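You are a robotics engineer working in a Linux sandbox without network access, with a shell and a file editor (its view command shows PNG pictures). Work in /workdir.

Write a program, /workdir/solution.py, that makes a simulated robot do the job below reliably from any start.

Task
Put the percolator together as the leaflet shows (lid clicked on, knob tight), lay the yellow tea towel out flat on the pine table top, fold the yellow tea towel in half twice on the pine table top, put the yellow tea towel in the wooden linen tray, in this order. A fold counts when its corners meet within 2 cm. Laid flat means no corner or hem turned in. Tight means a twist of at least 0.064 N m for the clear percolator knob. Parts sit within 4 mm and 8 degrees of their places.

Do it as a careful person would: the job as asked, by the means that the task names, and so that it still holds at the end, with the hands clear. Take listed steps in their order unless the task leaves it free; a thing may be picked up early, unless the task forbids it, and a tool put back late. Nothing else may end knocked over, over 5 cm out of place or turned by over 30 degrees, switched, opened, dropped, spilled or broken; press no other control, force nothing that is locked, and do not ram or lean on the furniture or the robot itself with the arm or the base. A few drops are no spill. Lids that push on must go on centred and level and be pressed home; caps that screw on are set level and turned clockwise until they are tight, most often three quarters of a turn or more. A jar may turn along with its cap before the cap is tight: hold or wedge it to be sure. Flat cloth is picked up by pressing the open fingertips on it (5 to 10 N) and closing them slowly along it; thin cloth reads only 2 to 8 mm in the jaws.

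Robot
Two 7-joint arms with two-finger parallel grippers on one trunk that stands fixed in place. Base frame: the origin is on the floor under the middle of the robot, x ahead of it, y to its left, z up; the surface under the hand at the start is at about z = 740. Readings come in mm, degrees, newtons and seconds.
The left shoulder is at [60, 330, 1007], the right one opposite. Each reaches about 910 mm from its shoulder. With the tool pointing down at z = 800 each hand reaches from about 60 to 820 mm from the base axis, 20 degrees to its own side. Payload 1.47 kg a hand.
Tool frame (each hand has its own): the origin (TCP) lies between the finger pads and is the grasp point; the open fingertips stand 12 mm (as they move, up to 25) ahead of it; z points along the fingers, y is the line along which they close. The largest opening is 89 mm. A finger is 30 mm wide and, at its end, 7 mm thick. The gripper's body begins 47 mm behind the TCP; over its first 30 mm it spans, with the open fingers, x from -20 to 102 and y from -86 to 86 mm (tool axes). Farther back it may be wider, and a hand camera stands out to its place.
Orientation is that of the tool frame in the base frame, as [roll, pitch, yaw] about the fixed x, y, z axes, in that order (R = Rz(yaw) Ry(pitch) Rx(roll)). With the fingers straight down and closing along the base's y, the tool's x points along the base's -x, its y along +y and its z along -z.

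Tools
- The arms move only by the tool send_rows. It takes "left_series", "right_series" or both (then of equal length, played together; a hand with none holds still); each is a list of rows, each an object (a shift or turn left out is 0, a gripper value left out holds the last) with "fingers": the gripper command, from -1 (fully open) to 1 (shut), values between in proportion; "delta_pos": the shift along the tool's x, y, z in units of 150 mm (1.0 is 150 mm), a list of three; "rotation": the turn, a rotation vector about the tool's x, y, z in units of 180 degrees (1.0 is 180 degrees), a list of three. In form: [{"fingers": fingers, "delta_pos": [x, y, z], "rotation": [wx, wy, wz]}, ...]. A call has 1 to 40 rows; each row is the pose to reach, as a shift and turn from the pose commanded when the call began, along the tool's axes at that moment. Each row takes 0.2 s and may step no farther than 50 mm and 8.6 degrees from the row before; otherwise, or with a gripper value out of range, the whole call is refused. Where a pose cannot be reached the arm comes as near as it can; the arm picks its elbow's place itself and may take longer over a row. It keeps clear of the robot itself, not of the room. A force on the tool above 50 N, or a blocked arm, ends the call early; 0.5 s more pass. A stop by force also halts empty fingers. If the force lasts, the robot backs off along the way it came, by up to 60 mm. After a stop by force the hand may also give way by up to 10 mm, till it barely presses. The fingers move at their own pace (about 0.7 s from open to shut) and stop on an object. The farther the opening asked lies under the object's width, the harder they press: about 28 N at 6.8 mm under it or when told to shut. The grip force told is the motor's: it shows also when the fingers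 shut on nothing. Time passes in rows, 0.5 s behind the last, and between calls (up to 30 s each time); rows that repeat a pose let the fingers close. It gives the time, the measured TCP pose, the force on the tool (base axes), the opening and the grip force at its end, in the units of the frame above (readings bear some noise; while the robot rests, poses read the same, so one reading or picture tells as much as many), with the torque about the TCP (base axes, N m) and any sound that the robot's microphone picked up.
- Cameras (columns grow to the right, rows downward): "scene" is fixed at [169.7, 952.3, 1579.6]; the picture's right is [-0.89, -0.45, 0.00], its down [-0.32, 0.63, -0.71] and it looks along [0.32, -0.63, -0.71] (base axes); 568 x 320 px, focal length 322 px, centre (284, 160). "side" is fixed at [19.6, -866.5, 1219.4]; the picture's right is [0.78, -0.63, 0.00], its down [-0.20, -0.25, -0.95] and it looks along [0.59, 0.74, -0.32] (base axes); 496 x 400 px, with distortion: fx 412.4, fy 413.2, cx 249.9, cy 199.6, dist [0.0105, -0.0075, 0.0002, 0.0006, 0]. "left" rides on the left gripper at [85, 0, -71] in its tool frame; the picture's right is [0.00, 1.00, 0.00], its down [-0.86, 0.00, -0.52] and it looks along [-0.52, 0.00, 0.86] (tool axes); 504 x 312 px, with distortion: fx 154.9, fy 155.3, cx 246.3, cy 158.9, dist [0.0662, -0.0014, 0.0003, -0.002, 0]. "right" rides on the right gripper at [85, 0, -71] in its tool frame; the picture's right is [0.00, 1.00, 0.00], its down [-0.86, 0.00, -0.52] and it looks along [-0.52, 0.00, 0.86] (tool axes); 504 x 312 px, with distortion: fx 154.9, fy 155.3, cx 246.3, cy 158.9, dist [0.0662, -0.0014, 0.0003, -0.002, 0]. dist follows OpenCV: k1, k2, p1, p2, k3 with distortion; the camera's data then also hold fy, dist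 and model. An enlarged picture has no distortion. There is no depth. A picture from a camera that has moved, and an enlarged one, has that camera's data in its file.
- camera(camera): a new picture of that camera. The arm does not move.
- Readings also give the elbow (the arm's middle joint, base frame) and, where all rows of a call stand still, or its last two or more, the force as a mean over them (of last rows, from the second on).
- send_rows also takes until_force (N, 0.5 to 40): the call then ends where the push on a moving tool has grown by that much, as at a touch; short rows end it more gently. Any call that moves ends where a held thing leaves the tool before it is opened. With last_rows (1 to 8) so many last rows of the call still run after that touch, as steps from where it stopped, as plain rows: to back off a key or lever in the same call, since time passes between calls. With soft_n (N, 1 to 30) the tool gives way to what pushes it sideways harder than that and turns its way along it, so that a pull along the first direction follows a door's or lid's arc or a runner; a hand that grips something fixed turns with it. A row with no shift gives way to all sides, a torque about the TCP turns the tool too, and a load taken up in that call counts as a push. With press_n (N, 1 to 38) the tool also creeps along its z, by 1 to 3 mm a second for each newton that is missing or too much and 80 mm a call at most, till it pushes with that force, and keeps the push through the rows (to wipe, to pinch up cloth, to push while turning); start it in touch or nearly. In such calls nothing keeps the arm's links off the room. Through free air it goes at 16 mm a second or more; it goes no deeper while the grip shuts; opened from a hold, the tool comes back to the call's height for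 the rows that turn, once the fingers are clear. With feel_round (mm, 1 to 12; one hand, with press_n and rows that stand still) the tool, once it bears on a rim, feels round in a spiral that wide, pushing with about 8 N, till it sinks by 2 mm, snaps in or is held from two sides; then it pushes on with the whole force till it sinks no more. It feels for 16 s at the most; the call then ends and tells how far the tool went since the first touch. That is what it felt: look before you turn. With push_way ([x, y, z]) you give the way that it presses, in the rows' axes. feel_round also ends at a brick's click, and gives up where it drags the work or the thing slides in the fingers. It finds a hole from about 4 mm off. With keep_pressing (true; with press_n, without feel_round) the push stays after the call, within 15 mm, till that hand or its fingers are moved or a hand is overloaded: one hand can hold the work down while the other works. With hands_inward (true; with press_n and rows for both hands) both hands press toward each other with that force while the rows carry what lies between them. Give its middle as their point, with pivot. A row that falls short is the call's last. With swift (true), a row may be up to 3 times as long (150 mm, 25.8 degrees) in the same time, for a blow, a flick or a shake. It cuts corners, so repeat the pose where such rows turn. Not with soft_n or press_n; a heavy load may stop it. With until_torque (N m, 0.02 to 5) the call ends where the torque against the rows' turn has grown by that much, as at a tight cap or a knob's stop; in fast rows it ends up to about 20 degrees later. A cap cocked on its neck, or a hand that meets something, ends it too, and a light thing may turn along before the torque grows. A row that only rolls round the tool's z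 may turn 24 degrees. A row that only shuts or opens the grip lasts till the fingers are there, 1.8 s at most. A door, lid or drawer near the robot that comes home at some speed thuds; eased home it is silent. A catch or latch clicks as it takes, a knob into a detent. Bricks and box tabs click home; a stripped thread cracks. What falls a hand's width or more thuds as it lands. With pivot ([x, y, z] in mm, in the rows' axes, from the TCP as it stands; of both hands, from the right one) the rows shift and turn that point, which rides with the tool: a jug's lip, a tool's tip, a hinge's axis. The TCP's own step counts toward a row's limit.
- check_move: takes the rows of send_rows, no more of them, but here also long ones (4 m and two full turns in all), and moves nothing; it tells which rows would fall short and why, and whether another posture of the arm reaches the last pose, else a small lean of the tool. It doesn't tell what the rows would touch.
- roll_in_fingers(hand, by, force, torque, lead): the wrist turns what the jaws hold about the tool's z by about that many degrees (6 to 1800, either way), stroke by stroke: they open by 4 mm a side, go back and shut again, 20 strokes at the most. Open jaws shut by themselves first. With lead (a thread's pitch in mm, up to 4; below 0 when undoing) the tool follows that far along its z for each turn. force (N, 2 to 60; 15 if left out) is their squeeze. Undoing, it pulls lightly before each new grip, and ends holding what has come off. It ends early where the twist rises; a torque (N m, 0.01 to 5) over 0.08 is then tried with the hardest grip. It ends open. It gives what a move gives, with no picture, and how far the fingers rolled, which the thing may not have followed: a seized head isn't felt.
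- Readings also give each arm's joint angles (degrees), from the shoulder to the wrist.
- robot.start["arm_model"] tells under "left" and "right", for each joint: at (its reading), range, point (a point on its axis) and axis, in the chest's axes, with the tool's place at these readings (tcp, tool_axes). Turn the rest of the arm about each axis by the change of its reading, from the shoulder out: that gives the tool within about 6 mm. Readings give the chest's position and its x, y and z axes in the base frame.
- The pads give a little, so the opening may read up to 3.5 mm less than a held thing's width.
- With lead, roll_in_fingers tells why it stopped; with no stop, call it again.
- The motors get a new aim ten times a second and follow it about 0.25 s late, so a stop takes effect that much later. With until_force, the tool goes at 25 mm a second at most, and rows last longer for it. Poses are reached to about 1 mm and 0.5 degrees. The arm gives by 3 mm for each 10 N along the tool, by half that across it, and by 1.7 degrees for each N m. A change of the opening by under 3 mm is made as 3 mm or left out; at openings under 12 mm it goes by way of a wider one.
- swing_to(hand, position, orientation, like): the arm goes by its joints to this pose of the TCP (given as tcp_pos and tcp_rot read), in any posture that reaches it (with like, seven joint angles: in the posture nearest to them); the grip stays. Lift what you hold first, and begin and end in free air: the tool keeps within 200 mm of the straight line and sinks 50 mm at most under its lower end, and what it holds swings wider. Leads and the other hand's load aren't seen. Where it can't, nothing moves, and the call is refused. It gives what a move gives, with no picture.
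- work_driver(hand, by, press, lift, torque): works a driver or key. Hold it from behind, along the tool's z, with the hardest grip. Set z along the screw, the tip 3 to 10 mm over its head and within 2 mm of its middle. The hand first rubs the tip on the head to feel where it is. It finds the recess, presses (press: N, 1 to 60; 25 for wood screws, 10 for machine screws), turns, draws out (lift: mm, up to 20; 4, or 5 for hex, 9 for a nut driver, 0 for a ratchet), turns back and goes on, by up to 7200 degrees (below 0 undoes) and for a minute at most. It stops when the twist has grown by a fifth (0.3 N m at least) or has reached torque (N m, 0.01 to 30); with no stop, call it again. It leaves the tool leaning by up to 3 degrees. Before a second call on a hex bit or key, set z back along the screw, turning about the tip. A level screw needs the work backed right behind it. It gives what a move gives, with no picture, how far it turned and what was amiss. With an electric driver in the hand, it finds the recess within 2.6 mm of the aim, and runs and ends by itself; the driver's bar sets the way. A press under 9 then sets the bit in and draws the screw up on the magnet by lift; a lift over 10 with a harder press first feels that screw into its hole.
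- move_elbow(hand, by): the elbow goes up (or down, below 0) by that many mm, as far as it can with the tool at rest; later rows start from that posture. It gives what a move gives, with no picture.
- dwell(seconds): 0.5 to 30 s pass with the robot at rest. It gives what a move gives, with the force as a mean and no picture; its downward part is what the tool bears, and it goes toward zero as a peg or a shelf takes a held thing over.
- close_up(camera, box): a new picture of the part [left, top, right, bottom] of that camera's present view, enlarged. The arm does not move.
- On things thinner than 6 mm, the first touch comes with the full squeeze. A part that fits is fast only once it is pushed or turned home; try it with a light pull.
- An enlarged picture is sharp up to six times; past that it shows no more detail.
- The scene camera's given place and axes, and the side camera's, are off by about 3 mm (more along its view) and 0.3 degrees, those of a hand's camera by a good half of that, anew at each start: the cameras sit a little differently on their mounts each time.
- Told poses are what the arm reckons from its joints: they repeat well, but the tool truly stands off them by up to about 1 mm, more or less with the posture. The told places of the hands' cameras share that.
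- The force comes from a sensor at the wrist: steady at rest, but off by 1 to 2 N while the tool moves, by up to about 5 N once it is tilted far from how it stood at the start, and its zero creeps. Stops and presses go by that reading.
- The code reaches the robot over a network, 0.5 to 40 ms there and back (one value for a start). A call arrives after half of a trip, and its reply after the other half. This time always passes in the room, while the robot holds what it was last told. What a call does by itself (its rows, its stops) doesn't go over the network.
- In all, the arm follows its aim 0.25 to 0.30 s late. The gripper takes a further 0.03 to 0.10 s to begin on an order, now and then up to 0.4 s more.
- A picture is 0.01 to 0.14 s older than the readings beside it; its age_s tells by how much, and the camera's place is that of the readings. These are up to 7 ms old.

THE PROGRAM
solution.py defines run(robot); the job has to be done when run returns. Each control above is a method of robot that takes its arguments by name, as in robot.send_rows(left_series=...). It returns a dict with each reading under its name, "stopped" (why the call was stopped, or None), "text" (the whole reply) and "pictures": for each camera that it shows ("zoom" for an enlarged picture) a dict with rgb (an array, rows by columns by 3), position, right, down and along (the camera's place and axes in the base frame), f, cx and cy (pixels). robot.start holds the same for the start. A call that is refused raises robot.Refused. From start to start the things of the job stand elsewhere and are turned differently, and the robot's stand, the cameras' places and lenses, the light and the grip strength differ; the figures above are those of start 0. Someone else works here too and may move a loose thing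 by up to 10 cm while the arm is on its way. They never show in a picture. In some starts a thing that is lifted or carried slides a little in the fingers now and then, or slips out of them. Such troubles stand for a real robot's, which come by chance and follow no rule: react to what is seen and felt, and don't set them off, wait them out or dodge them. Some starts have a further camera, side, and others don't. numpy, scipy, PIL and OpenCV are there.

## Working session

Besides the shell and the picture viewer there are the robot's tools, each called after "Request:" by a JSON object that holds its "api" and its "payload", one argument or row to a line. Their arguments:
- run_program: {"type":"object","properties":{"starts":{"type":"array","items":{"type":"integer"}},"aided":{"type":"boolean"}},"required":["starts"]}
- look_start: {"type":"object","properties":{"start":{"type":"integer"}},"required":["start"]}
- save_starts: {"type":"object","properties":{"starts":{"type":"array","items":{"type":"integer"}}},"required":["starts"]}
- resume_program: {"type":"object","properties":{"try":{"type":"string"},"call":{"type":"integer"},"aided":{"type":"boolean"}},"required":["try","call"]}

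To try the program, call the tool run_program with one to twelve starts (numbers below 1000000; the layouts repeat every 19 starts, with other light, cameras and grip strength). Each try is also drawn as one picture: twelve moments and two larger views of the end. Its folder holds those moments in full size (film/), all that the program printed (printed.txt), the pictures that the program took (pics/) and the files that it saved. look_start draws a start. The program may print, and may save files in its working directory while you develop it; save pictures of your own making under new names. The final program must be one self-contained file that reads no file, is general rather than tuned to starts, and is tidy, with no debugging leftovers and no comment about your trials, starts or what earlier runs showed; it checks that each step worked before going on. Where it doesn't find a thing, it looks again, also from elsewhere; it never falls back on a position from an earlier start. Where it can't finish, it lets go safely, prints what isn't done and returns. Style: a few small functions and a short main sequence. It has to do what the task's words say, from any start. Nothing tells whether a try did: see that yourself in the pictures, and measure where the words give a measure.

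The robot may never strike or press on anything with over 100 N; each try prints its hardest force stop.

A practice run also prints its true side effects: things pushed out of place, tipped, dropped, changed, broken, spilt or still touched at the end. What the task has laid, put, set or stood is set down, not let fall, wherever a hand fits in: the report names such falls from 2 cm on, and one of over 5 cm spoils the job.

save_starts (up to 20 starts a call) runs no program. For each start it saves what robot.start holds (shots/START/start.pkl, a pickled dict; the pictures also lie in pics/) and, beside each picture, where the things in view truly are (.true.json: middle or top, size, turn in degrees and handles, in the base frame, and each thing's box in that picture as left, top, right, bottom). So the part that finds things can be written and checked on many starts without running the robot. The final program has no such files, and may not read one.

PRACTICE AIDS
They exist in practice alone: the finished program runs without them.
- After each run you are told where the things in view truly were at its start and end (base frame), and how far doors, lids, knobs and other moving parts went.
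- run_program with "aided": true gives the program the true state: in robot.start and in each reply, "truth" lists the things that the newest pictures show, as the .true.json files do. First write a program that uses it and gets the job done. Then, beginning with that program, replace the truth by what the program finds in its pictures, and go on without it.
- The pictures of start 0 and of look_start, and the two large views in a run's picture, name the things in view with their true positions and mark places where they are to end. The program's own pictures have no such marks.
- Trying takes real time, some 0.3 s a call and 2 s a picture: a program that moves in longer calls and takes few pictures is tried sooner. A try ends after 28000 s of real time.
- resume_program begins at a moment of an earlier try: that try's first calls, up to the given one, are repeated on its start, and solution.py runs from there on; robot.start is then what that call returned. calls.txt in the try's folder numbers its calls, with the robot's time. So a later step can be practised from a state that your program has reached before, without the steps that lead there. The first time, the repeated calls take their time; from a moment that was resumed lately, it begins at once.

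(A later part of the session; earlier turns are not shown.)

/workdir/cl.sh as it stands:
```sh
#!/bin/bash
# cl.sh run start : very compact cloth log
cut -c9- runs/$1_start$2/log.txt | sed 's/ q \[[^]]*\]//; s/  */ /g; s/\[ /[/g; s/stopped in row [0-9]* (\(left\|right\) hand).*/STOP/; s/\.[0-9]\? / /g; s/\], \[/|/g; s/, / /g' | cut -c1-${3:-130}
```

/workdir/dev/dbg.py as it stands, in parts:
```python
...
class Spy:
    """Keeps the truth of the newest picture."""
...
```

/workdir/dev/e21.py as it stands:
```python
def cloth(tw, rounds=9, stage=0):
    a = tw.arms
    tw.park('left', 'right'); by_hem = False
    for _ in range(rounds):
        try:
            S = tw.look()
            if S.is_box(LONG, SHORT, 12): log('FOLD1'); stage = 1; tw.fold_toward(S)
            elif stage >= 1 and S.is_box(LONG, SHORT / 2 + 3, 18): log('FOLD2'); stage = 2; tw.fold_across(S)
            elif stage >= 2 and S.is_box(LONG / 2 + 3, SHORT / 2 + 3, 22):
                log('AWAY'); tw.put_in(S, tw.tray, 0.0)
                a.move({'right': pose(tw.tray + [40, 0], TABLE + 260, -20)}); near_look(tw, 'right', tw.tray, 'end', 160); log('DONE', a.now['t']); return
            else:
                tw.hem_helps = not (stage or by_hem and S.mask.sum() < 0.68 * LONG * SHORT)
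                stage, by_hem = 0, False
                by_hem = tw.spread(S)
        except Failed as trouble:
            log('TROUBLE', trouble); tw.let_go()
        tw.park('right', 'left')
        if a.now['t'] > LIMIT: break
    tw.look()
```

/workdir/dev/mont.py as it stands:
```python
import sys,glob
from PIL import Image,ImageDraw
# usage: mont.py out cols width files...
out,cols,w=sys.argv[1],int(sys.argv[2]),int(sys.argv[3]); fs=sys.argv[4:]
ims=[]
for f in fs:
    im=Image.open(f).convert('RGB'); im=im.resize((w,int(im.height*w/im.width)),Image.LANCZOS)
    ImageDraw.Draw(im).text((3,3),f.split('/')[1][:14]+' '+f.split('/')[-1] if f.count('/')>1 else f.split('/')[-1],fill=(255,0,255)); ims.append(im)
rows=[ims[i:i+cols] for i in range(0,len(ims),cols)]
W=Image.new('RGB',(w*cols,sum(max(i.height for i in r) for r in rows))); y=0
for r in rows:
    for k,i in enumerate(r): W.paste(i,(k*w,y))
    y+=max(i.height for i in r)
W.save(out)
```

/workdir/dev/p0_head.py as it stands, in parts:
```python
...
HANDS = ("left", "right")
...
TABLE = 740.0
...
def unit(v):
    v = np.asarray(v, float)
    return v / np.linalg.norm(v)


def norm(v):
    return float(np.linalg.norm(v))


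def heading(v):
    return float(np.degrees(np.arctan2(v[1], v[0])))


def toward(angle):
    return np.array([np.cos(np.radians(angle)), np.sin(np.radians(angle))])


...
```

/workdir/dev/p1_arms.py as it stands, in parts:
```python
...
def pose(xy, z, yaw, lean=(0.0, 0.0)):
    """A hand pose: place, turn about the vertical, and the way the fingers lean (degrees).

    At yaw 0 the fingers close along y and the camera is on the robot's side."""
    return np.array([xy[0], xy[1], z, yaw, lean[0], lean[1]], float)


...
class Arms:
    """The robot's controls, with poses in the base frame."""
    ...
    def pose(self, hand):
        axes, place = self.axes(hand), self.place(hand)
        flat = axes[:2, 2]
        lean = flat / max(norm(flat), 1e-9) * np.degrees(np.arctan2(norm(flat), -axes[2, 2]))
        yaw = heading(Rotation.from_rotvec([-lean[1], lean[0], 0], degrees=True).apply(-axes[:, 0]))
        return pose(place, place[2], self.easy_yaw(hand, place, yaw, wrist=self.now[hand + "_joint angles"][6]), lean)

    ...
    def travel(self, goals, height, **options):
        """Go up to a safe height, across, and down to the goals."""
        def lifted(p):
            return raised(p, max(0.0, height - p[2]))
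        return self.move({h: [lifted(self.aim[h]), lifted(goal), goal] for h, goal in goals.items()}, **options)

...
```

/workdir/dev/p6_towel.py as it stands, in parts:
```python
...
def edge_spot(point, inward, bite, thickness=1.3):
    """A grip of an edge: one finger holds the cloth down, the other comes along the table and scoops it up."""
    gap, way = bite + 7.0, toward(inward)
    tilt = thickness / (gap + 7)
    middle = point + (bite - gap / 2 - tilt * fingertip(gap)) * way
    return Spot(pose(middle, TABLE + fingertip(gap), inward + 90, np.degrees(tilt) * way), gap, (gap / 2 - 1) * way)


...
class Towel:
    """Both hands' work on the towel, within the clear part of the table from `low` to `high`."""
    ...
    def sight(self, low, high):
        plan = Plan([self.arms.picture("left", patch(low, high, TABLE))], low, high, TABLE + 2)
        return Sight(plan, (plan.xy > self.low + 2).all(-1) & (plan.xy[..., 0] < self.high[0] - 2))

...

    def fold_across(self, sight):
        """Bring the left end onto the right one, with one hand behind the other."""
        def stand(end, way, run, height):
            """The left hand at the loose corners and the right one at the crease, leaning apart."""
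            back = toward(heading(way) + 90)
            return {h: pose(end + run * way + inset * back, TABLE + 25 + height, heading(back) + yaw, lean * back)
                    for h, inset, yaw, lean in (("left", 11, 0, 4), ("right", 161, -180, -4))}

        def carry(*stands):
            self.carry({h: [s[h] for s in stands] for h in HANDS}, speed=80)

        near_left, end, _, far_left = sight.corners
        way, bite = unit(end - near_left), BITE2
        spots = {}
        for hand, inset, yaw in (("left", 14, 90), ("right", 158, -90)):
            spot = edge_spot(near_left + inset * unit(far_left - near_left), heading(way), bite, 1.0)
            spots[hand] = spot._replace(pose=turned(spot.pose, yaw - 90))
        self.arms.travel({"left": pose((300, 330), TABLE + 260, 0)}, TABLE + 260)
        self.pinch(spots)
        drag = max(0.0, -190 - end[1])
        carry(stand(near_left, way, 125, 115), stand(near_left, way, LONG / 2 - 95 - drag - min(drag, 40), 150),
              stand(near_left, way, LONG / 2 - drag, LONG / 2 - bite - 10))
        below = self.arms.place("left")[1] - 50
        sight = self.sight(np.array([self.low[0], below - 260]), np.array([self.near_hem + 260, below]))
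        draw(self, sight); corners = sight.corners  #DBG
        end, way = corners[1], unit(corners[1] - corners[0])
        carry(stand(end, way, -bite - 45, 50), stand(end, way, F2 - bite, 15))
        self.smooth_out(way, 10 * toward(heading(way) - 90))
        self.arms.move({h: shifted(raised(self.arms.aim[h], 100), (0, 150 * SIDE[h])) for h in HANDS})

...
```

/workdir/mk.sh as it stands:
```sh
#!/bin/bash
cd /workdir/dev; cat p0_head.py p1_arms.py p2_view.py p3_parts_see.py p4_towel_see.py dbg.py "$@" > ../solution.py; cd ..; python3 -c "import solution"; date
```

View /workdir/m0.png

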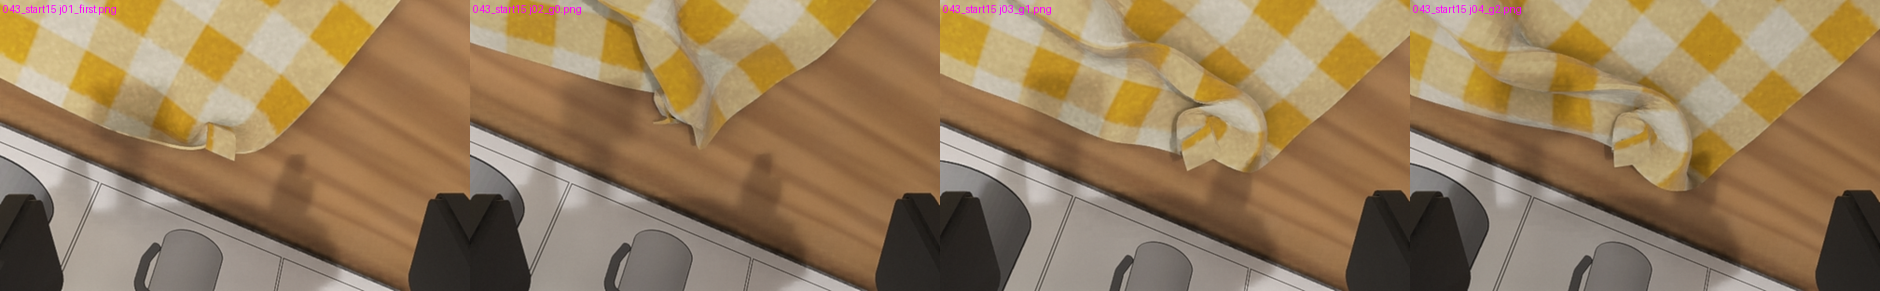

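```bash
cd /workdir; python3 - <<'E'
p='/workdir/dev/p6_towel.py'; s=open(p).read()
a=s.index("    def fold_across(self"); b=s.index("        self.arms.travel({\"left\": pose((300, 330)")
s=s[:a]+'''    def fold_across(self, sight):
        """Bring the left end onto the right one, with one hand behind the other."""
        def stand(end, way, run, height):
            """The left hand at the loose corners and the right one at the crease, leaning apart."""
            back = toward(heading(way) + 90)
            return {h: pose(end + run * way + inset * back, TABLE + 25 + height, heading(back) + yaw, lean * back)
                    for h, inset, yaw, lean in (("left", IN[0], 0, IN[2]), ("right", IN[1], -180, -IN[3]))}

        def carry(*stands):
            self.carry({h: [s[h] for s in stands] for h in HANDS}, speed=80)

        near_left, end, _, far_left = sight.corners
        way, bite, side = unit(end - near_left), BITE2, unit(far_left - near_left)
        spots = {}
        for hand, p in stand(near_left, way, 0, 0).items():
            spot = edge_spot(near_left + norm(p[:2] - near_left) * side, heading(way), bite, 1.0)
            spots[hand] = spot._replace(pose=np.r_[spot.pose[:3], p[3], spot.pose[4:] + p[4:]])
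'''+s[b:]
open(p,'w').write(s)
E
cat > dev/e22.py <<'E'
F1 = 17.0; F2 = 12.0; BIAS = 3.0; BITE = 38.0; BITE2 = 42.0; LIMIT = 480; IN = (18, 151, 6, 6)
def run(robot):
    a = Arms(Spy(robot)); a.camera_shift['left'] = np.array([0.8, 0, 0.4]); tw = Towel(a, (215, -396), (623.5, 194)); tw.tray = np.array([396, -508.0])
    cloth(tw, 2, 1)
E
./mk.sh p6_towel.py tw.py e21.py e22.py
```

```text
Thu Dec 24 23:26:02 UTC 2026
```

Request:
{"api": "resume_program", "payload": {
  "try": "040_start12",
  "call": 129,
  "aided": true
}}

```text
start 12: the program ran to its end; ended at 356 s after 51 calls; force stops 0; side effects: linen box was pushed out of place; picture: runs/044_start12/film.png
truly, at the start (base frame, mm): percolator pot middle [561.0, 339.0, 802.0], turned -48.0 degrees; pump stem middle [406.0, 251.0, 808.0], turned -87.0 degrees; grounds basket middle [399.0, 343.0, 764.0], turned -87.0 degrees; spreader plate middle [296.0, 260.0, 750.0], turned -87.0 degrees; percolator lid middle [293.0, 385.0, 756.0], turned -87.0 degrees; clear percolator knob middle [397.0, 432.0, 758.0], turned -87.0 degrees; yellow tea towel middle [452.0, -18.0, 765.0], its own corners [[366.0, -88.0, 741.0], [435.0, 27.0, 743.0], [410.0, 65.0, 742.0], [537.0, -123.0, 741.0]], 21% lying open; pine table top top [620.0, -2.0, 740.0], turned 90.0 degrees; linen box top [452.0, -253.0, 746.0], turned -83.0 degrees; wooden linen tray middle [452.0, -253.0, 762.0], turned -83.0 degrees; draining tray middle [344.0, 338.0, 746.0], turned -87.0 degrees; percolator leaflet middle [720.0, -2.0, 873.0], turned -90.0 degrees
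truly, at the end (base frame, mm): percolator pot middle [561.0, 339.0, 802.0], turned -48.0 degrees; pump stem middle [406.0, 251.0, 808.0], turned -87.0 degrees; grounds basket middle [399.0, 343.0, 764.0], turned -87.0 degrees; spreader plate middle [296.0, 260.0, 750.0], turned -87.0 degrees; percolator lid middle [293.0, 385.0, 756.0], turned -87.0 degrees; clear percolator knob middle [397.0, 432.0, 758.0], turned -87.0 degrees; yellow tea towel middle [400.0, -509.0, 753.0], its own corners [[505.0, -601.0, 747.0], [481.0, -583.0, 767.0], [505.0, -584.0, 753.0], [504.0, -580.0, 749.0]], 24% lying open; pine table top top [620.0, -2.0, 740.0], turned 90.0 degrees; linen box top [396.0, -508.0, 746.0], turned -90.0 degrees; wooden linen tray middle [396.0, -508.0, 762.0], turned -90.0 degrees; nutmeg tin middle [465.0, -735.0, 778.0], turned -84.0 degrees; ginger tin middle [385.0, -735.0, 778.0], turned -95.0 degrees; moving label middle [605.0, -715.0, 815.0], turned -90.0 degrees; draining tray middle [344.0, 338.0, 746.0], turned -87.0 degrees; label feeder middle [631.0, -715.0, 777.0], turned -90.0 degrees; oregano tin middle [470.0, -830.0, 778.0], turned -93.0 degrees
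```

```bash
cd /workdir; ./cl.sh 044 12; python3 dev/mont.py m0.png 4 470 runs/044_start12/[pj][0-9]*.png
```

```text
 true [[255 -302 741|254 132 741|261 132 743|268 -299 743]] open 0 top 757.0
LOOK1 area 0.525 hems [1.14]
 box 435 173 sizes [3 -2 16 3.7] askew 3 stray 7 missing 9.3
FOLD2
shut t 286 l [272 94 767 0 6 -1.3] F [2 2 7.3] gap 6 13 
shut t 286 r [403 105 767 -180 -5 -0.8] F [-1 1 7.6] gap 2 3 
 true [[243 -169 741|258 32 902|262 32 908|257 -166 743]] open 0.29 top 922.0
LOOK2 area 0.192 hems []
 true [[246 -183 741|250 -162 764|253 -183 747|260 -179 743]] open 0.26 top 772.0
LOOK3 area 0.271 hems []
 box 220 173 sizes [8 0 1 6.1] askew 3 stray 7 missing 7.9
AWAY
shut t 333 r [327 -37 767 -177 0 -2.8] F [-0 1 6.6] gap 7 13 
 true [[567 -578 791|612 -572 825|600 -577 802|583 -569 796]] open 0.07 top 1001.0
 true [[505 -601 747|481 -583 767|505 -584 753|504 -580 749]] open 0.24 top 786.0
DONE 356.1
```

View /workdir/m0.png

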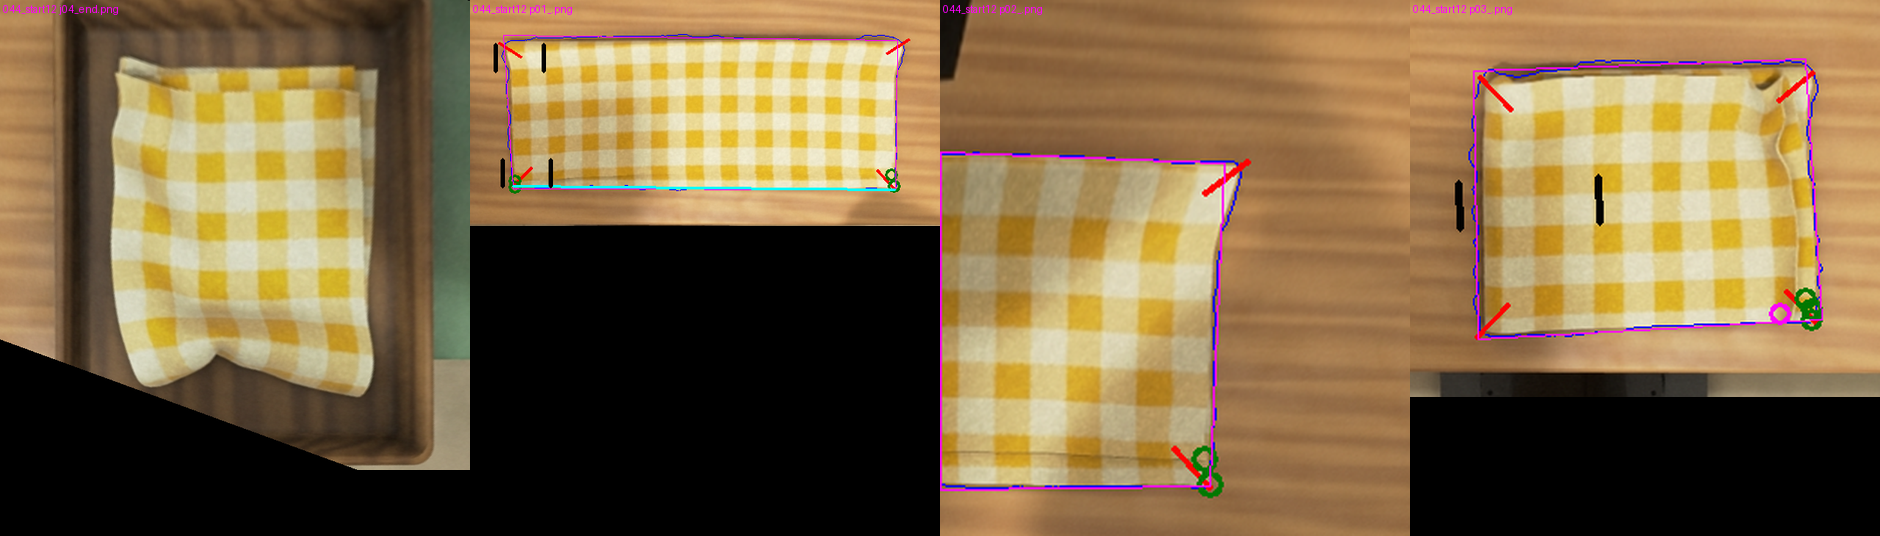

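```bash
cd /workdir/dev; ls; cat mk.sh; wc -l p*.py; cat p0_head.py p1_arms.py
```

```text
dbg.py
e1.py
e10.py
e11.py
e12.py
e13.py
e14.py
e15.py
e16.py
e17.py
e18.py
e19.py
e2.py
e20.py
e21.py
e22.py
e3.py
e4.py
e5.py
e6.py
e7.py
e8.py
e9.py
kin.py
lib0.py
mont.py
off.py
old2_p6.py
old_p4.py
old_p6.py
p0_head.py
p1_arms.py
p2_view.py
p3_parts_see.py
p4_towel_see.py
p5_percolator.py
p6_towel.py
t1.py
t10.py
t2.py
t3.py
t4.py
t5.py
t6.py
t7.py
t8.py
t9.py
tw.py
v.py
   41 p0_head.py
  162 p1_arms.py
   96 p2_view.py
   75 p3_parts_see.py
  140 p4_towel_see.py
  232 p5_percolator.py
  311 p6_towel.py
 1057 total
"""Assemble the percolator, then spread, fold and put away the tea towel."""
import collections
import itertools

import cv2
import numpy as np
from scipy import ndimage
from scipy.optimize import least_squares
from scipy.spatial.transform import Rotation

HANDS = ("left", "right")
SIDE = {"left": 1.0, "right": -1.0}
OPEN = 89.0
TABLE = 740.0


class Failed(Exception):
    """A step could not be done."""


def unit(v):
    v = np.asarray(v, float)
    return v / np.linalg.norm(v)


def norm(v):
    return float(np.linalg.norm(v))


def heading(v):
    return float(np.degrees(np.arctan2(v[1], v[0])))


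def toward(angle):
    return np.array([np.cos(np.radians(angle)), np.sin(np.radians(angle))])


def wrap(angle, period=360.0):
    return (angle + period / 2) % period - period / 2


# ---------------------------------------------------------------- moving the arms

def pose(xy, z, yaw, lean=(0.0, 0.0)):
    """A hand pose: place, turn about the vertical, and the way the fingers lean (degrees).

    At yaw 0 the fingers close along y and the camera is on the robot's side."""
    return np.array([xy[0], xy[1], z, yaw, lean[0], lean[1]], float)


def axes_of(p):
    lean = Rotation.from_rotvec([p[5], -p[4], 0.0], degrees=True)
    return (lean * Rotation.from_euler("z", p[3], degrees=True)).as_matrix() @ np.diag([-1.0, 1.0, -1.0])


def raised(p, dz):
    return p + [0, 0, dz, 0, 0, 0]


def shifted(p, xy):
    return p + [xy[0], xy[1], 0, 0, 0, 0]


def turned(p, angle):
    return p + [0, 0, 0, angle, 0, 0]


def fingertip(gap):
    """How far the fingertips stand ahead of the TCP at this opening."""
    return 25.0 - 13.0 * ((gap - 10.0) / 79.0) ** 2


class Arms:
    """The robot's controls, with poses in the base frame."""

    def __init__(self, robot):
        self.robot = robot
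        self.now = robot.dwell(seconds=0.5)
        self.shoulder = {h: np.array(self.now["chest position"][:2]) + [60.0, 330.0 * SIDE[h]] for h in HANDS}
        self.aim = {h: self.pose(h) for h in HANDS}
        self.camera_shift = {h: np.zeros(3) for h in HANDS}

    def axes(self, hand):
        return Rotation.from_euler("xyz", self.now[hand + "_tcp_rot"], degrees=True).as_matrix()

    def place(self, hand):
        return np.array(self.now[hand + "_tcp_pos"], float)

    def gap(self, hand):
        return self.now[hand + "_finger_gap"]

    def force(self, hand):
        return np.array(self.now[hand + "_contact_force"], float)

    def wrist(self, hand, xy, yaw):
        """The last joint's angle that this yaw takes with the elbow up."""
        return SIDE[hand] * (yaw - heading(np.asarray(xy[:2]) - self.shoulder[hand])) - 180.0

    def yaw_for(self, hand, xy, wrist):
        return SIDE[hand] * (wrist - self.wrist(hand, xy, 0.0))

    def easy_yaw(self, hand, xy, yaw, period=360.0, wrist=0.0):
        """The yaw, give or take whole periods, that leaves the last joint nearest to `wrist`."""
        return yaw - SIDE[hand] * period * round((self.wrist(hand, xy, yaw) - wrist) / period)

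    def pose(self, hand):
        axes, place = self.axes(hand), self.place(hand)
        flat = axes[:2, 2]
        lean = flat / max(norm(flat), 1e-9) * np.degrees(np.arctan2(norm(flat), -axes[2, 2]))
        yaw = heading(Rotation.from_rotvec([-lean[1], lean[0], 0], degrees=True).apply(-axes[:, 0]))
        return pose(place, place[2], self.easy_yaw(hand, place, yaw, wrist=self.now[hand + "_joint angles"][6]), lean)

    def call(self, control, hands, goals=None, **arguments):
        """Use a control, and keep track of the poses that the next rows will start from."""
        self.now = getattr(self.robot, control)(**arguments)
        if self.now["stopped"] and "as was ask" not in self.now["stopped"] and "torque" not in self.now["stopped"]: say(self, 'STOP ' + control)  #DBG
        for hand in hands:
            found = self.pose(hand)
            goal = goals[hand] if goals and not self.now["stopped"] else found
            self.aim[hand] = goal + 0.3 * (found - goal) if norm(found - goal) < 2.0 else found
        return self.now["stopped"]

    def rows(self, hand, poses, gaps):
        place, axes = self.aim[hand][:3], axes_of(self.aim[hand])
        rows = []
        for p, gap in zip(poses, gaps):
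            row = {"delta_pos": (axes.T @ (p[:3] - place) / 150.0).tolist(),
                   "rotation": (Rotation.from_matrix(axes.T @ axes_of(p)).as_rotvec() / np.pi).tolist()}
            if gap is not None:
                row["fingers"] = float(np.clip(1.0 - 2.0 * gap / OPEN, -1.0, 1.0))
            rows.append(row)
        return rows

    def trace(self, ways, speed, spin):
        """Cut each hand's way points into rows that the hands play together."""
        last = {h: self.aim[h] for h in ways}
        out = {h: [] for h in ways}
        for goals in zip(*ways.values()):
            steps = [g - last[h] for h, g in zip(ways, goals)]
            seconds = max(max(norm(s[:3]) / speed, (abs(s[3]) + norm(s[4:])) / spin) for s in steps)
            count = max(1, int(np.ceil(seconds / 0.2)))
            for h, s in zip(ways, steps):
                out[h] += [last[h] + s * k / count for k in range(1, count + 1)]
                last[h] = last[h] + s
        return {h: poses + poses[-1:] for h, poses in out.items()}

    def move(self, ways, speed=220.0, gap=None, spin=40.0, **options):
        """Take one or both hands through their way points; returns why it stopped, or None."""
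        poses = self.trace({h: np.atleast_2d(w) for h, w in ways.items()}, speed, spin)
        total = len(next(iter(poses.values())))
        size = int(np.ceil(total / np.ceil(total / 40)))
        for first in range(0, total, size):
            part = {h: p[first:first + size] for h, p in poses.items()}
            series = {h + "_series": self.rows(h, p, [gap] * size) for h, p in part.items()}
            if self.call("send_rows", part, {h: p[-1] for h, p in part.items()}, **series, **options):
                return self.now["stopped"]
            if any(norm(self.place(h) - p[-1][:3]) > 15 for h, p in part.items()):
                log('SHORT', [(h[0], self.place(h).astype(int), p[-1].astype(int)) for h, p in part.items()], [str(v)[8:90] for k, v in self.now.items() if 'reach' in k])  #DBG
                return "out of reach"
        return None

    def travel(self, goals, height, **options):
        """Go up to a safe height, across, and down to the goals."""
        def lifted(p):
            return raised(p, max(0.0, height - p[2]))
        return self.move({h: [lifted(self.aim[h]), lifted(goal), goal] for h, goal in goals.items()}, **options)

    def fingers(self, hands, gaps, **options):
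        gaps = np.atleast_1d(gaps)
        series = {h + "_series": self.rows(h, [self.aim[h]] * len(gaps), gaps) for h in hands}
        return self.call("send_rows", hands, None if options else self.aim, **series, **options)

    def work_fingers(self, strokes, press):
        """Open or shut slowly while pressing down; a stroke is (first gap, last gap, the hand's shift meanwhile)."""
        count = max(1, int(max(abs(last - first) for first, last, _ in strokes.values()) / 5))
        shares = np.clip(np.arange(count + 4) / count, 0, 1)
        series = {}
        for hand, (first, last, shift) in strokes.items():
            gaps = first + (last - first) * np.r_[0, shares[:-1]]
            series[hand + "_series"] = self.rows(hand, [shifted(self.aim[hand], share * shift) for share in shares],
                                                 np.where(gaps < 13, 0.0, gaps))
        return self.call("send_rows", strokes, **series, press_n=press)

    def swing(self, hand, goal):
        """Go by the joints, and arrive with the elbow up."""
        reach = heading(goal[:2] - self.shoulder[hand]) * -SIDE[hand]
        like = [reach, 5.0, 0.0, 105.0, 0.0, 75.0, float(np.clip(self.wrist(hand, goal, goal[3]), -170, 170))]
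        turn = Rotation.from_matrix(axes_of(goal)).as_euler("xyz", degrees=True)
        self.call("swing_to", [hand], {hand: goal}, hand=hand, position=goal[:3].tolist(), orientation=turn.tolist(),
                  like=like)

    def wait(self, seconds):
        self.call("dwell", [], seconds=seconds)

    def picture(self, hand, points=None):
        """The hand camera's picture, or the part of it that shows these points, enlarged."""
        shift = self.axes(hand) @ self.camera_shift[hand]
        whole = View(self.robot.camera(camera=hand)["pictures"][hand], shift)
        if points is None:
            return whole
        return View(self.robot.close_up(camera=hand, box=whole.box_round(points))["pictures"]["zoom"], shift)

cat: mk.sh: No such file or directory
```

```bash
cd /workdir/dev; cat p2_view.py p4_towel_see.py
```

```text
# ---------------------------------------------------------------- pictures

class View:
    """A picture with its camera."""

    def __init__(self, picture, shift):
        self.rgb = picture["rgb"]
        self.eye = np.array(picture["position"], float) + shift
        self.axes = np.array([picture["right"], picture["down"], picture["along"]], float)
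        self.focal = np.array([picture["f"], picture.get("fy", picture["f"])], float)
        self.centre = np.array([picture["cx"], picture["cy"]], float)
        self.dist = np.array(picture.get("dist", np.zeros(5)), float)
        self.size = np.array(self.rgb.shape[1::-1])

    def project(self, points):
        local = (np.asarray(points, float) - self.eye) @ self.axes.T
        depth = np.maximum(local[..., 2], 1e-3)
        x, y = local[..., 0] / depth, local[..., 1] / depth
        k1, k2, p1, p2, _ = self.dist
        r2 = np.minimum(x * x + y * y, 9.0)
        gain = 1 + k1 * r2 + k2 * r2 * r2
        bent = np.stack([x * gain + 2 * p1 * x * y + p2 * (r2 + 2 * x * x),
                         y * gain + p1 * (r2 + 2 * y * y) + 2 * p2 * x * y], -1)
        return bent * self.focal + self.centre - 0.5

    def rays(self, pixels):
        flat = (np.asarray(pixels, float).reshape(-1, 1, 2) + 0.5 - self.centre) / self.focal
        flat = cv2.undistortPoints(flat, np.eye(3), self.dist).reshape(-1, 2)
        return np.c_[flat, np.ones(len(flat))] @ self.axes

    def on_level(self, pixels, z):
        rays = self.rays(pixels)
        return self.eye + rays * ((z - self.eye[2]) / rays[:, 2:])

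    def box_round(self, points):
        """The part of the picture that holds these points."""
        pixels = self.project(points).reshape(-1, 2)
        low = np.clip(pixels.min(0), 0, self.size - 30)
        return [int(round(edge)) for edge in np.r_[low, np.clip(pixels.max(0), low + 30, self.size)]]


def patch(low, high, z):
    return np.array([[x, y, z] for x in (low[0], high[0]) for y in (low[1], high[1])])


def circle(middle, radius):
    return middle + np.c_[radius * toward(np.arange(0, 360, 30)).T, np.zeros(12)]


def lab_of(rgb, blur=0.8):
    """Lightness, redness and yellowness."""
    return cv2.cvtColor(cv2.GaussianBlur(rgb.astype(np.float32) / 255.0, (0, 0), blur), cv2.COLOR_RGB2Lab)


def disc(radius):
    size = 2 * int(round(radius)) + 1
    return cv2.getStructuringElement(cv2.MORPH_ELLIPSE, (size, size))


def morph(mask, how, radius):
    return cv2.morphologyEx(mask.astype(np.uint8), how, disc(radius)) > 0


def largest(mask, weight=None):
    labels, count = ndimage.label(mask)
    if not count:
        return mask
    return labels == 1 + np.argmax(ndimage.sum(mask if weight is None else weight, labels, range(1, count + 1)))


class Plan:
    """What some views show of a level, drawn from above; rows run along x, columns along y."""

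    def __init__(self, views, low, high, z, cell=1.0):
        self.low, self.cell = np.array(low, float), cell
        self.xy = np.stack(np.meshgrid(*[np.arange(a, b, cell) for a, b in zip(low, high)], indexing="ij"), -1)
        points = np.dstack([self.xy, np.full(self.xy.shape[:2], z)])
        self.rgb = np.zeros(self.xy.shape[:2] + (3,), np.uint8)
        self.seen = np.zeros(self.xy.shape[:2], bool)
        for view in views:
            pixels = view.project(points).astype(np.float32)
            inside = ((pixels >= 0) & (pixels <= view.size - 1)).all(-1)
            self.rgb[inside] = cv2.remap(view.rgb, pixels, None, cv2.INTER_LINEAR)[inside]
            self.seen |= inside

    def outline(self, mask):
        """The mask's border, anticlockwise, a point for each millimetre."""
        loops, _ = cv2.findContours(mask.astype(np.uint8), cv2.RETR_EXTERNAL, cv2.CHAIN_APPROX_NONE)
        loop = max(loops, key=len)[:, 0, ::-1] * self.cell + self.low
        loop = ndimage.gaussian_filter1d(loop, 1.5, axis=0, mode="wrap")
        if cv2.contourArea(loop.astype(np.float32), oriented=True) < 0:
            loop = loop[::-1]
        run = np.r_[0, np.cumsum(np.linalg.norm(np.diff(loop, axis=0), axis=1))]
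        return np.stack([np.interp(np.arange(0, run[-1]), run, c) for c in loop.T], -1)


# ---------------------------------------------------------------- seeing the towel

LONG, SHORT = 435.0, 340.0
Tip = collections.namedtuple("Tip", "point inward angle")


def local_mean(values, where, reach):
    """The mean of the values round each cell, over the marked cells alone."""
    where = where.astype(np.float32)
    total, weight = 1e-6 * np.median(values[where > 0]), 1e-6
    for width, share in ((reach, 1.0), (3 * reach, 0.01)):
        total = total + share * cv2.GaussianBlur(values * where, (0, 0), width)
        weight = weight + share * cv2.GaussianBlur(where, (0, 0), width)
    return total / weight


def sharpness(lab, wood):
    """How much the colour changes at each cell, measured against the grain of the wood."""
    slopes = np.dstack(np.gradient(lab, axis=(0, 1)))
    for _ in range(3):
        spread = np.cov(slopes[wood].T) + 0.008 * np.eye(6)
        sharp = np.sqrt(np.einsum("...i,ij,...j", slopes, np.linalg.inv(spread), slopes, optimize=True))
        wood = wood & (sharp < 4.5)
    return sharp


def towel_mask(plan, allowed):
    """Where the plan shows the towel: what lies round its yellow squares and is walled off from the wood."""
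    lab = lab_of(plan.rgb)
    light, red, yellow = np.moveaxis(lab, -1, 0)
    usable = morph(plan.seen & allowed, cv2.MORPH_ERODE, 1)
    woody = usable & (red > np.percentile(red[usable], 80))
    red0, yellow0 = np.median(red[woody]), np.median(yellow[woody])
    gold = usable & (yellow > yellow0 + max(11.0, 0.4 * (np.percentile(yellow[usable], 99.7) - yellow0)))
    gold = morph(gold & (red < 0.3 * yellow), cv2.MORPH_OPEN, 2)
    far = ndimage.distance_transform_edt(~gold)
    bare = usable & (far > 30) & (yellow > 0.4 * yellow0) & (red > 0.4 * red0)
    if not gold.any() or bare.sum() < 500:
        return gold
    walls = morph(sharpness(lab, bare) > 6.0, cv2.MORPH_CLOSE, 1)
    rooms, _ = ndimage.label(~walls & usable & ~gold)
    wood = np.isin(rooms, rooms[(bare & (far > 38) | (far > 65)) & (rooms > 0)])
    light0, red0, yellow0 = (local_mean(c, wood & (yellow > 0.3 * yellow0), 8) for c in (light, red, yellow))
    shade = (light < light0 - 2) & (red * yellow0 > (red0 + 1) * yellow)
    mask = morph(usable & (far < 65) & ~wood & ~shade & (red > -0.3 * yellow - 6), cv2.MORPH_OPEN, 2)
    mask = largest(morph(ndimage.binary_fill_holes(morph(mask, cv2.MORPH_CLOSE, 3)), cv2.MORPH_OPEN, 3), gold)
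    return morph(morph(mask, cv2.MORPH_CLOSE, 11), cv2.MORPH_ERODE, 1)


def tips_of(outline, arm=32):
    """The outline's pointed places."""
    back, ahead = np.roll(outline, arm, 0) - outline, np.roll(outline, -arm, 0) - outline
    angle = (np.degrees(np.arctan2(back[:, 1], back[:, 0]) - np.arctan2(ahead[:, 1], ahead[:, 0]))) % 360
    tips = []
    for i in np.flatnonzero((angle == ndimage.minimum_filter1d(angle, arm + 1, mode="wrap")) & (angle < 140)):
        sides = [outline[(i + way * np.arange(7, arm + 12)) % len(outline)] for way in (1, -1)]
        ways = [unit(s[len(s) // 2:].mean(0) - s[:len(s) // 2].mean(0)) for s in sides]
        point, opening = outline[i], (heading(ways[1]) - heading(ways[0])) % 360
        if 50 < opening < 130:
            run = np.linalg.solve(np.c_[ways[0], -ways[1]], sides[1].mean(0) - sides[0].mean(0))
            meeting = sides[0].mean(0) + run[0] * ways[0]
            point = meeting if norm(meeting - point) < 9 else point
        tips.append(Tip(point, heading(ways[0]) + opening / 2, opening))
    return tips


def corners_of(outline):
    """Where the outline's four sides meet: near left, near right, far right, far left."""
    box = cv2.boxPoints(cv2.minAreaRect(outline.astype(np.float32)))
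    box = box[np.argsort([(heading(p - box.mean(0)) - 90) % 360 for p in box])]
    lines = []
    for a, b in zip(box, np.roll(box, -1, 0)):
        along, inward = ((outline - a) @ toward(heading(b - a) + turn) for turn in (0, 90))
        side = outline[(np.abs(along / norm(b - a) - 0.5) < 0.38) & (inward < 35)]
        if len(side) < 30:
            return box
        dx, dy, x, y = cv2.fitLine(side.astype(np.float32), cv2.DIST_HUBER, 0, 0.01, 0.01).ravel()
        lines.append([-dy, dx, dx * y - dy * x])
    pairs = np.stack([np.roll(lines, 1, 0), lines], 1)
    return np.linalg.solve(pairs[..., :2], pairs[..., 2:])[..., 0]


class Sight:
    """The towel as it lies: its outline, its tips, and the way its checks run."""

    def __init__(self, plan, allowed):
        self.plan, self.mask = plan, towel_mask(plan, allowed)
        if self.mask.sum() < 3000:
            raise Failed("the towel was not found")
        self.outline = plan.outline(self.mask)
        self.corners = corners_of(self.outline)
        self.missing = np.linalg.norm(self.outline[:, None] - self.corners, axis=2).min(0)
        inside = allowed & plan.seen
        inside[[0, -1]] = inside[:, [0, -1]] = False
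        inside = morph(inside, cv2.MORPH_ERODE, 4)
        self.tips = [tip for tip in tips_of(self.outline) if self.at(inside, tip.point)]
        down, across = np.gradient(lab_of(plan.rgb, 1.5)[..., 2])
        slope = (down + 1j * across) * morph(self.mask, cv2.MORPH_ERODE, 4)
        fourfold = slope ** 4 / (np.abs(slope) ** 2 + 1e-9)
        fourfold = ndimage.gaussian_filter(fourfold.real, 9) + 1j * ndimage.gaussian_filter(fourfold.imag, 9)
        self.grain = self.mask * fourfold / (np.abs(fourfold) + 1e-12)

    def at(self, field, points):
        cells = np.clip(np.rint(points - self.plan.low).astype(int), 0, np.array(field.shape) - 1)
        return field[cells[..., 0], cells[..., 1]]

    def with_grain(self, points, direction):
        """1 where the checks at these points run along this direction, -1 where they run aslant."""
        return float(np.mean(self.at(self.grain, points) * np.exp(-4j * np.radians(direction))).real)

    def squareness(self, tip):
        """How much a tip looks like one of the towel's own corners, up to 1."""
        return self.with_grain(tip.point + 28 * toward(tip.inward), tip.inward + 45) - abs(tip.angle - 90) / 45

    def is_box(self, width, depth, slack):
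        """Whether it lies square before the robot with this size, nothing missing and nothing sticking out."""
        sides = np.roll(self.corners, -1, 0) - self.corners
        sizes = np.linalg.norm(sides, axis=1) - [width, depth, width, depth]
        askew = max(abs(wrap(heading(side), 90.0)) for side in sides)
        shape = self.corners.astype(np.float32)
        stray = max(abs(cv2.pointPolygonTest(shape, point.tolist(), True)) for point in self.outline[::3])
        missing = self.missing.max()
        log('   box', width, depth, 'sizes', sizes, 'askew', round(askew), 'stray', round(stray, 1), 'missing', round(missing, 1)) if np.abs(sizes).max() < 50 else 0  #DBG
        return max(np.abs(sizes).max(), stray, missing) < slack and askew < 15

    def long_hems(self):
        """Pairs of tips that a long hem on top seems to join: (score, left tip, right tip, way into the cloth)."""
        found = []
        for a, b in itertools.permutations(self.tips, 2):
            run = b.point - a.point
            if run[1] < 0 and 350 < norm(run) < 460:
                normal = toward(heading(run) + 90)
                normal *= np.sign(normal @ (toward(a.inward) + toward(b.inward)))
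                strip = a.point + np.linspace(0.12, 0.88, 30)[:, None] * run + 24 * normal
                ends = sum(max(0.0, self.squareness(tip)) for tip in (a, b))
                found.append((self.with_grain(strip, heading(run)) - abs(norm(run) - LONG) / 400 + 0.1 * ends,
                              a, b, heading(normal)))
        return sorted(found, key=lambda hem: -hem[0])
```

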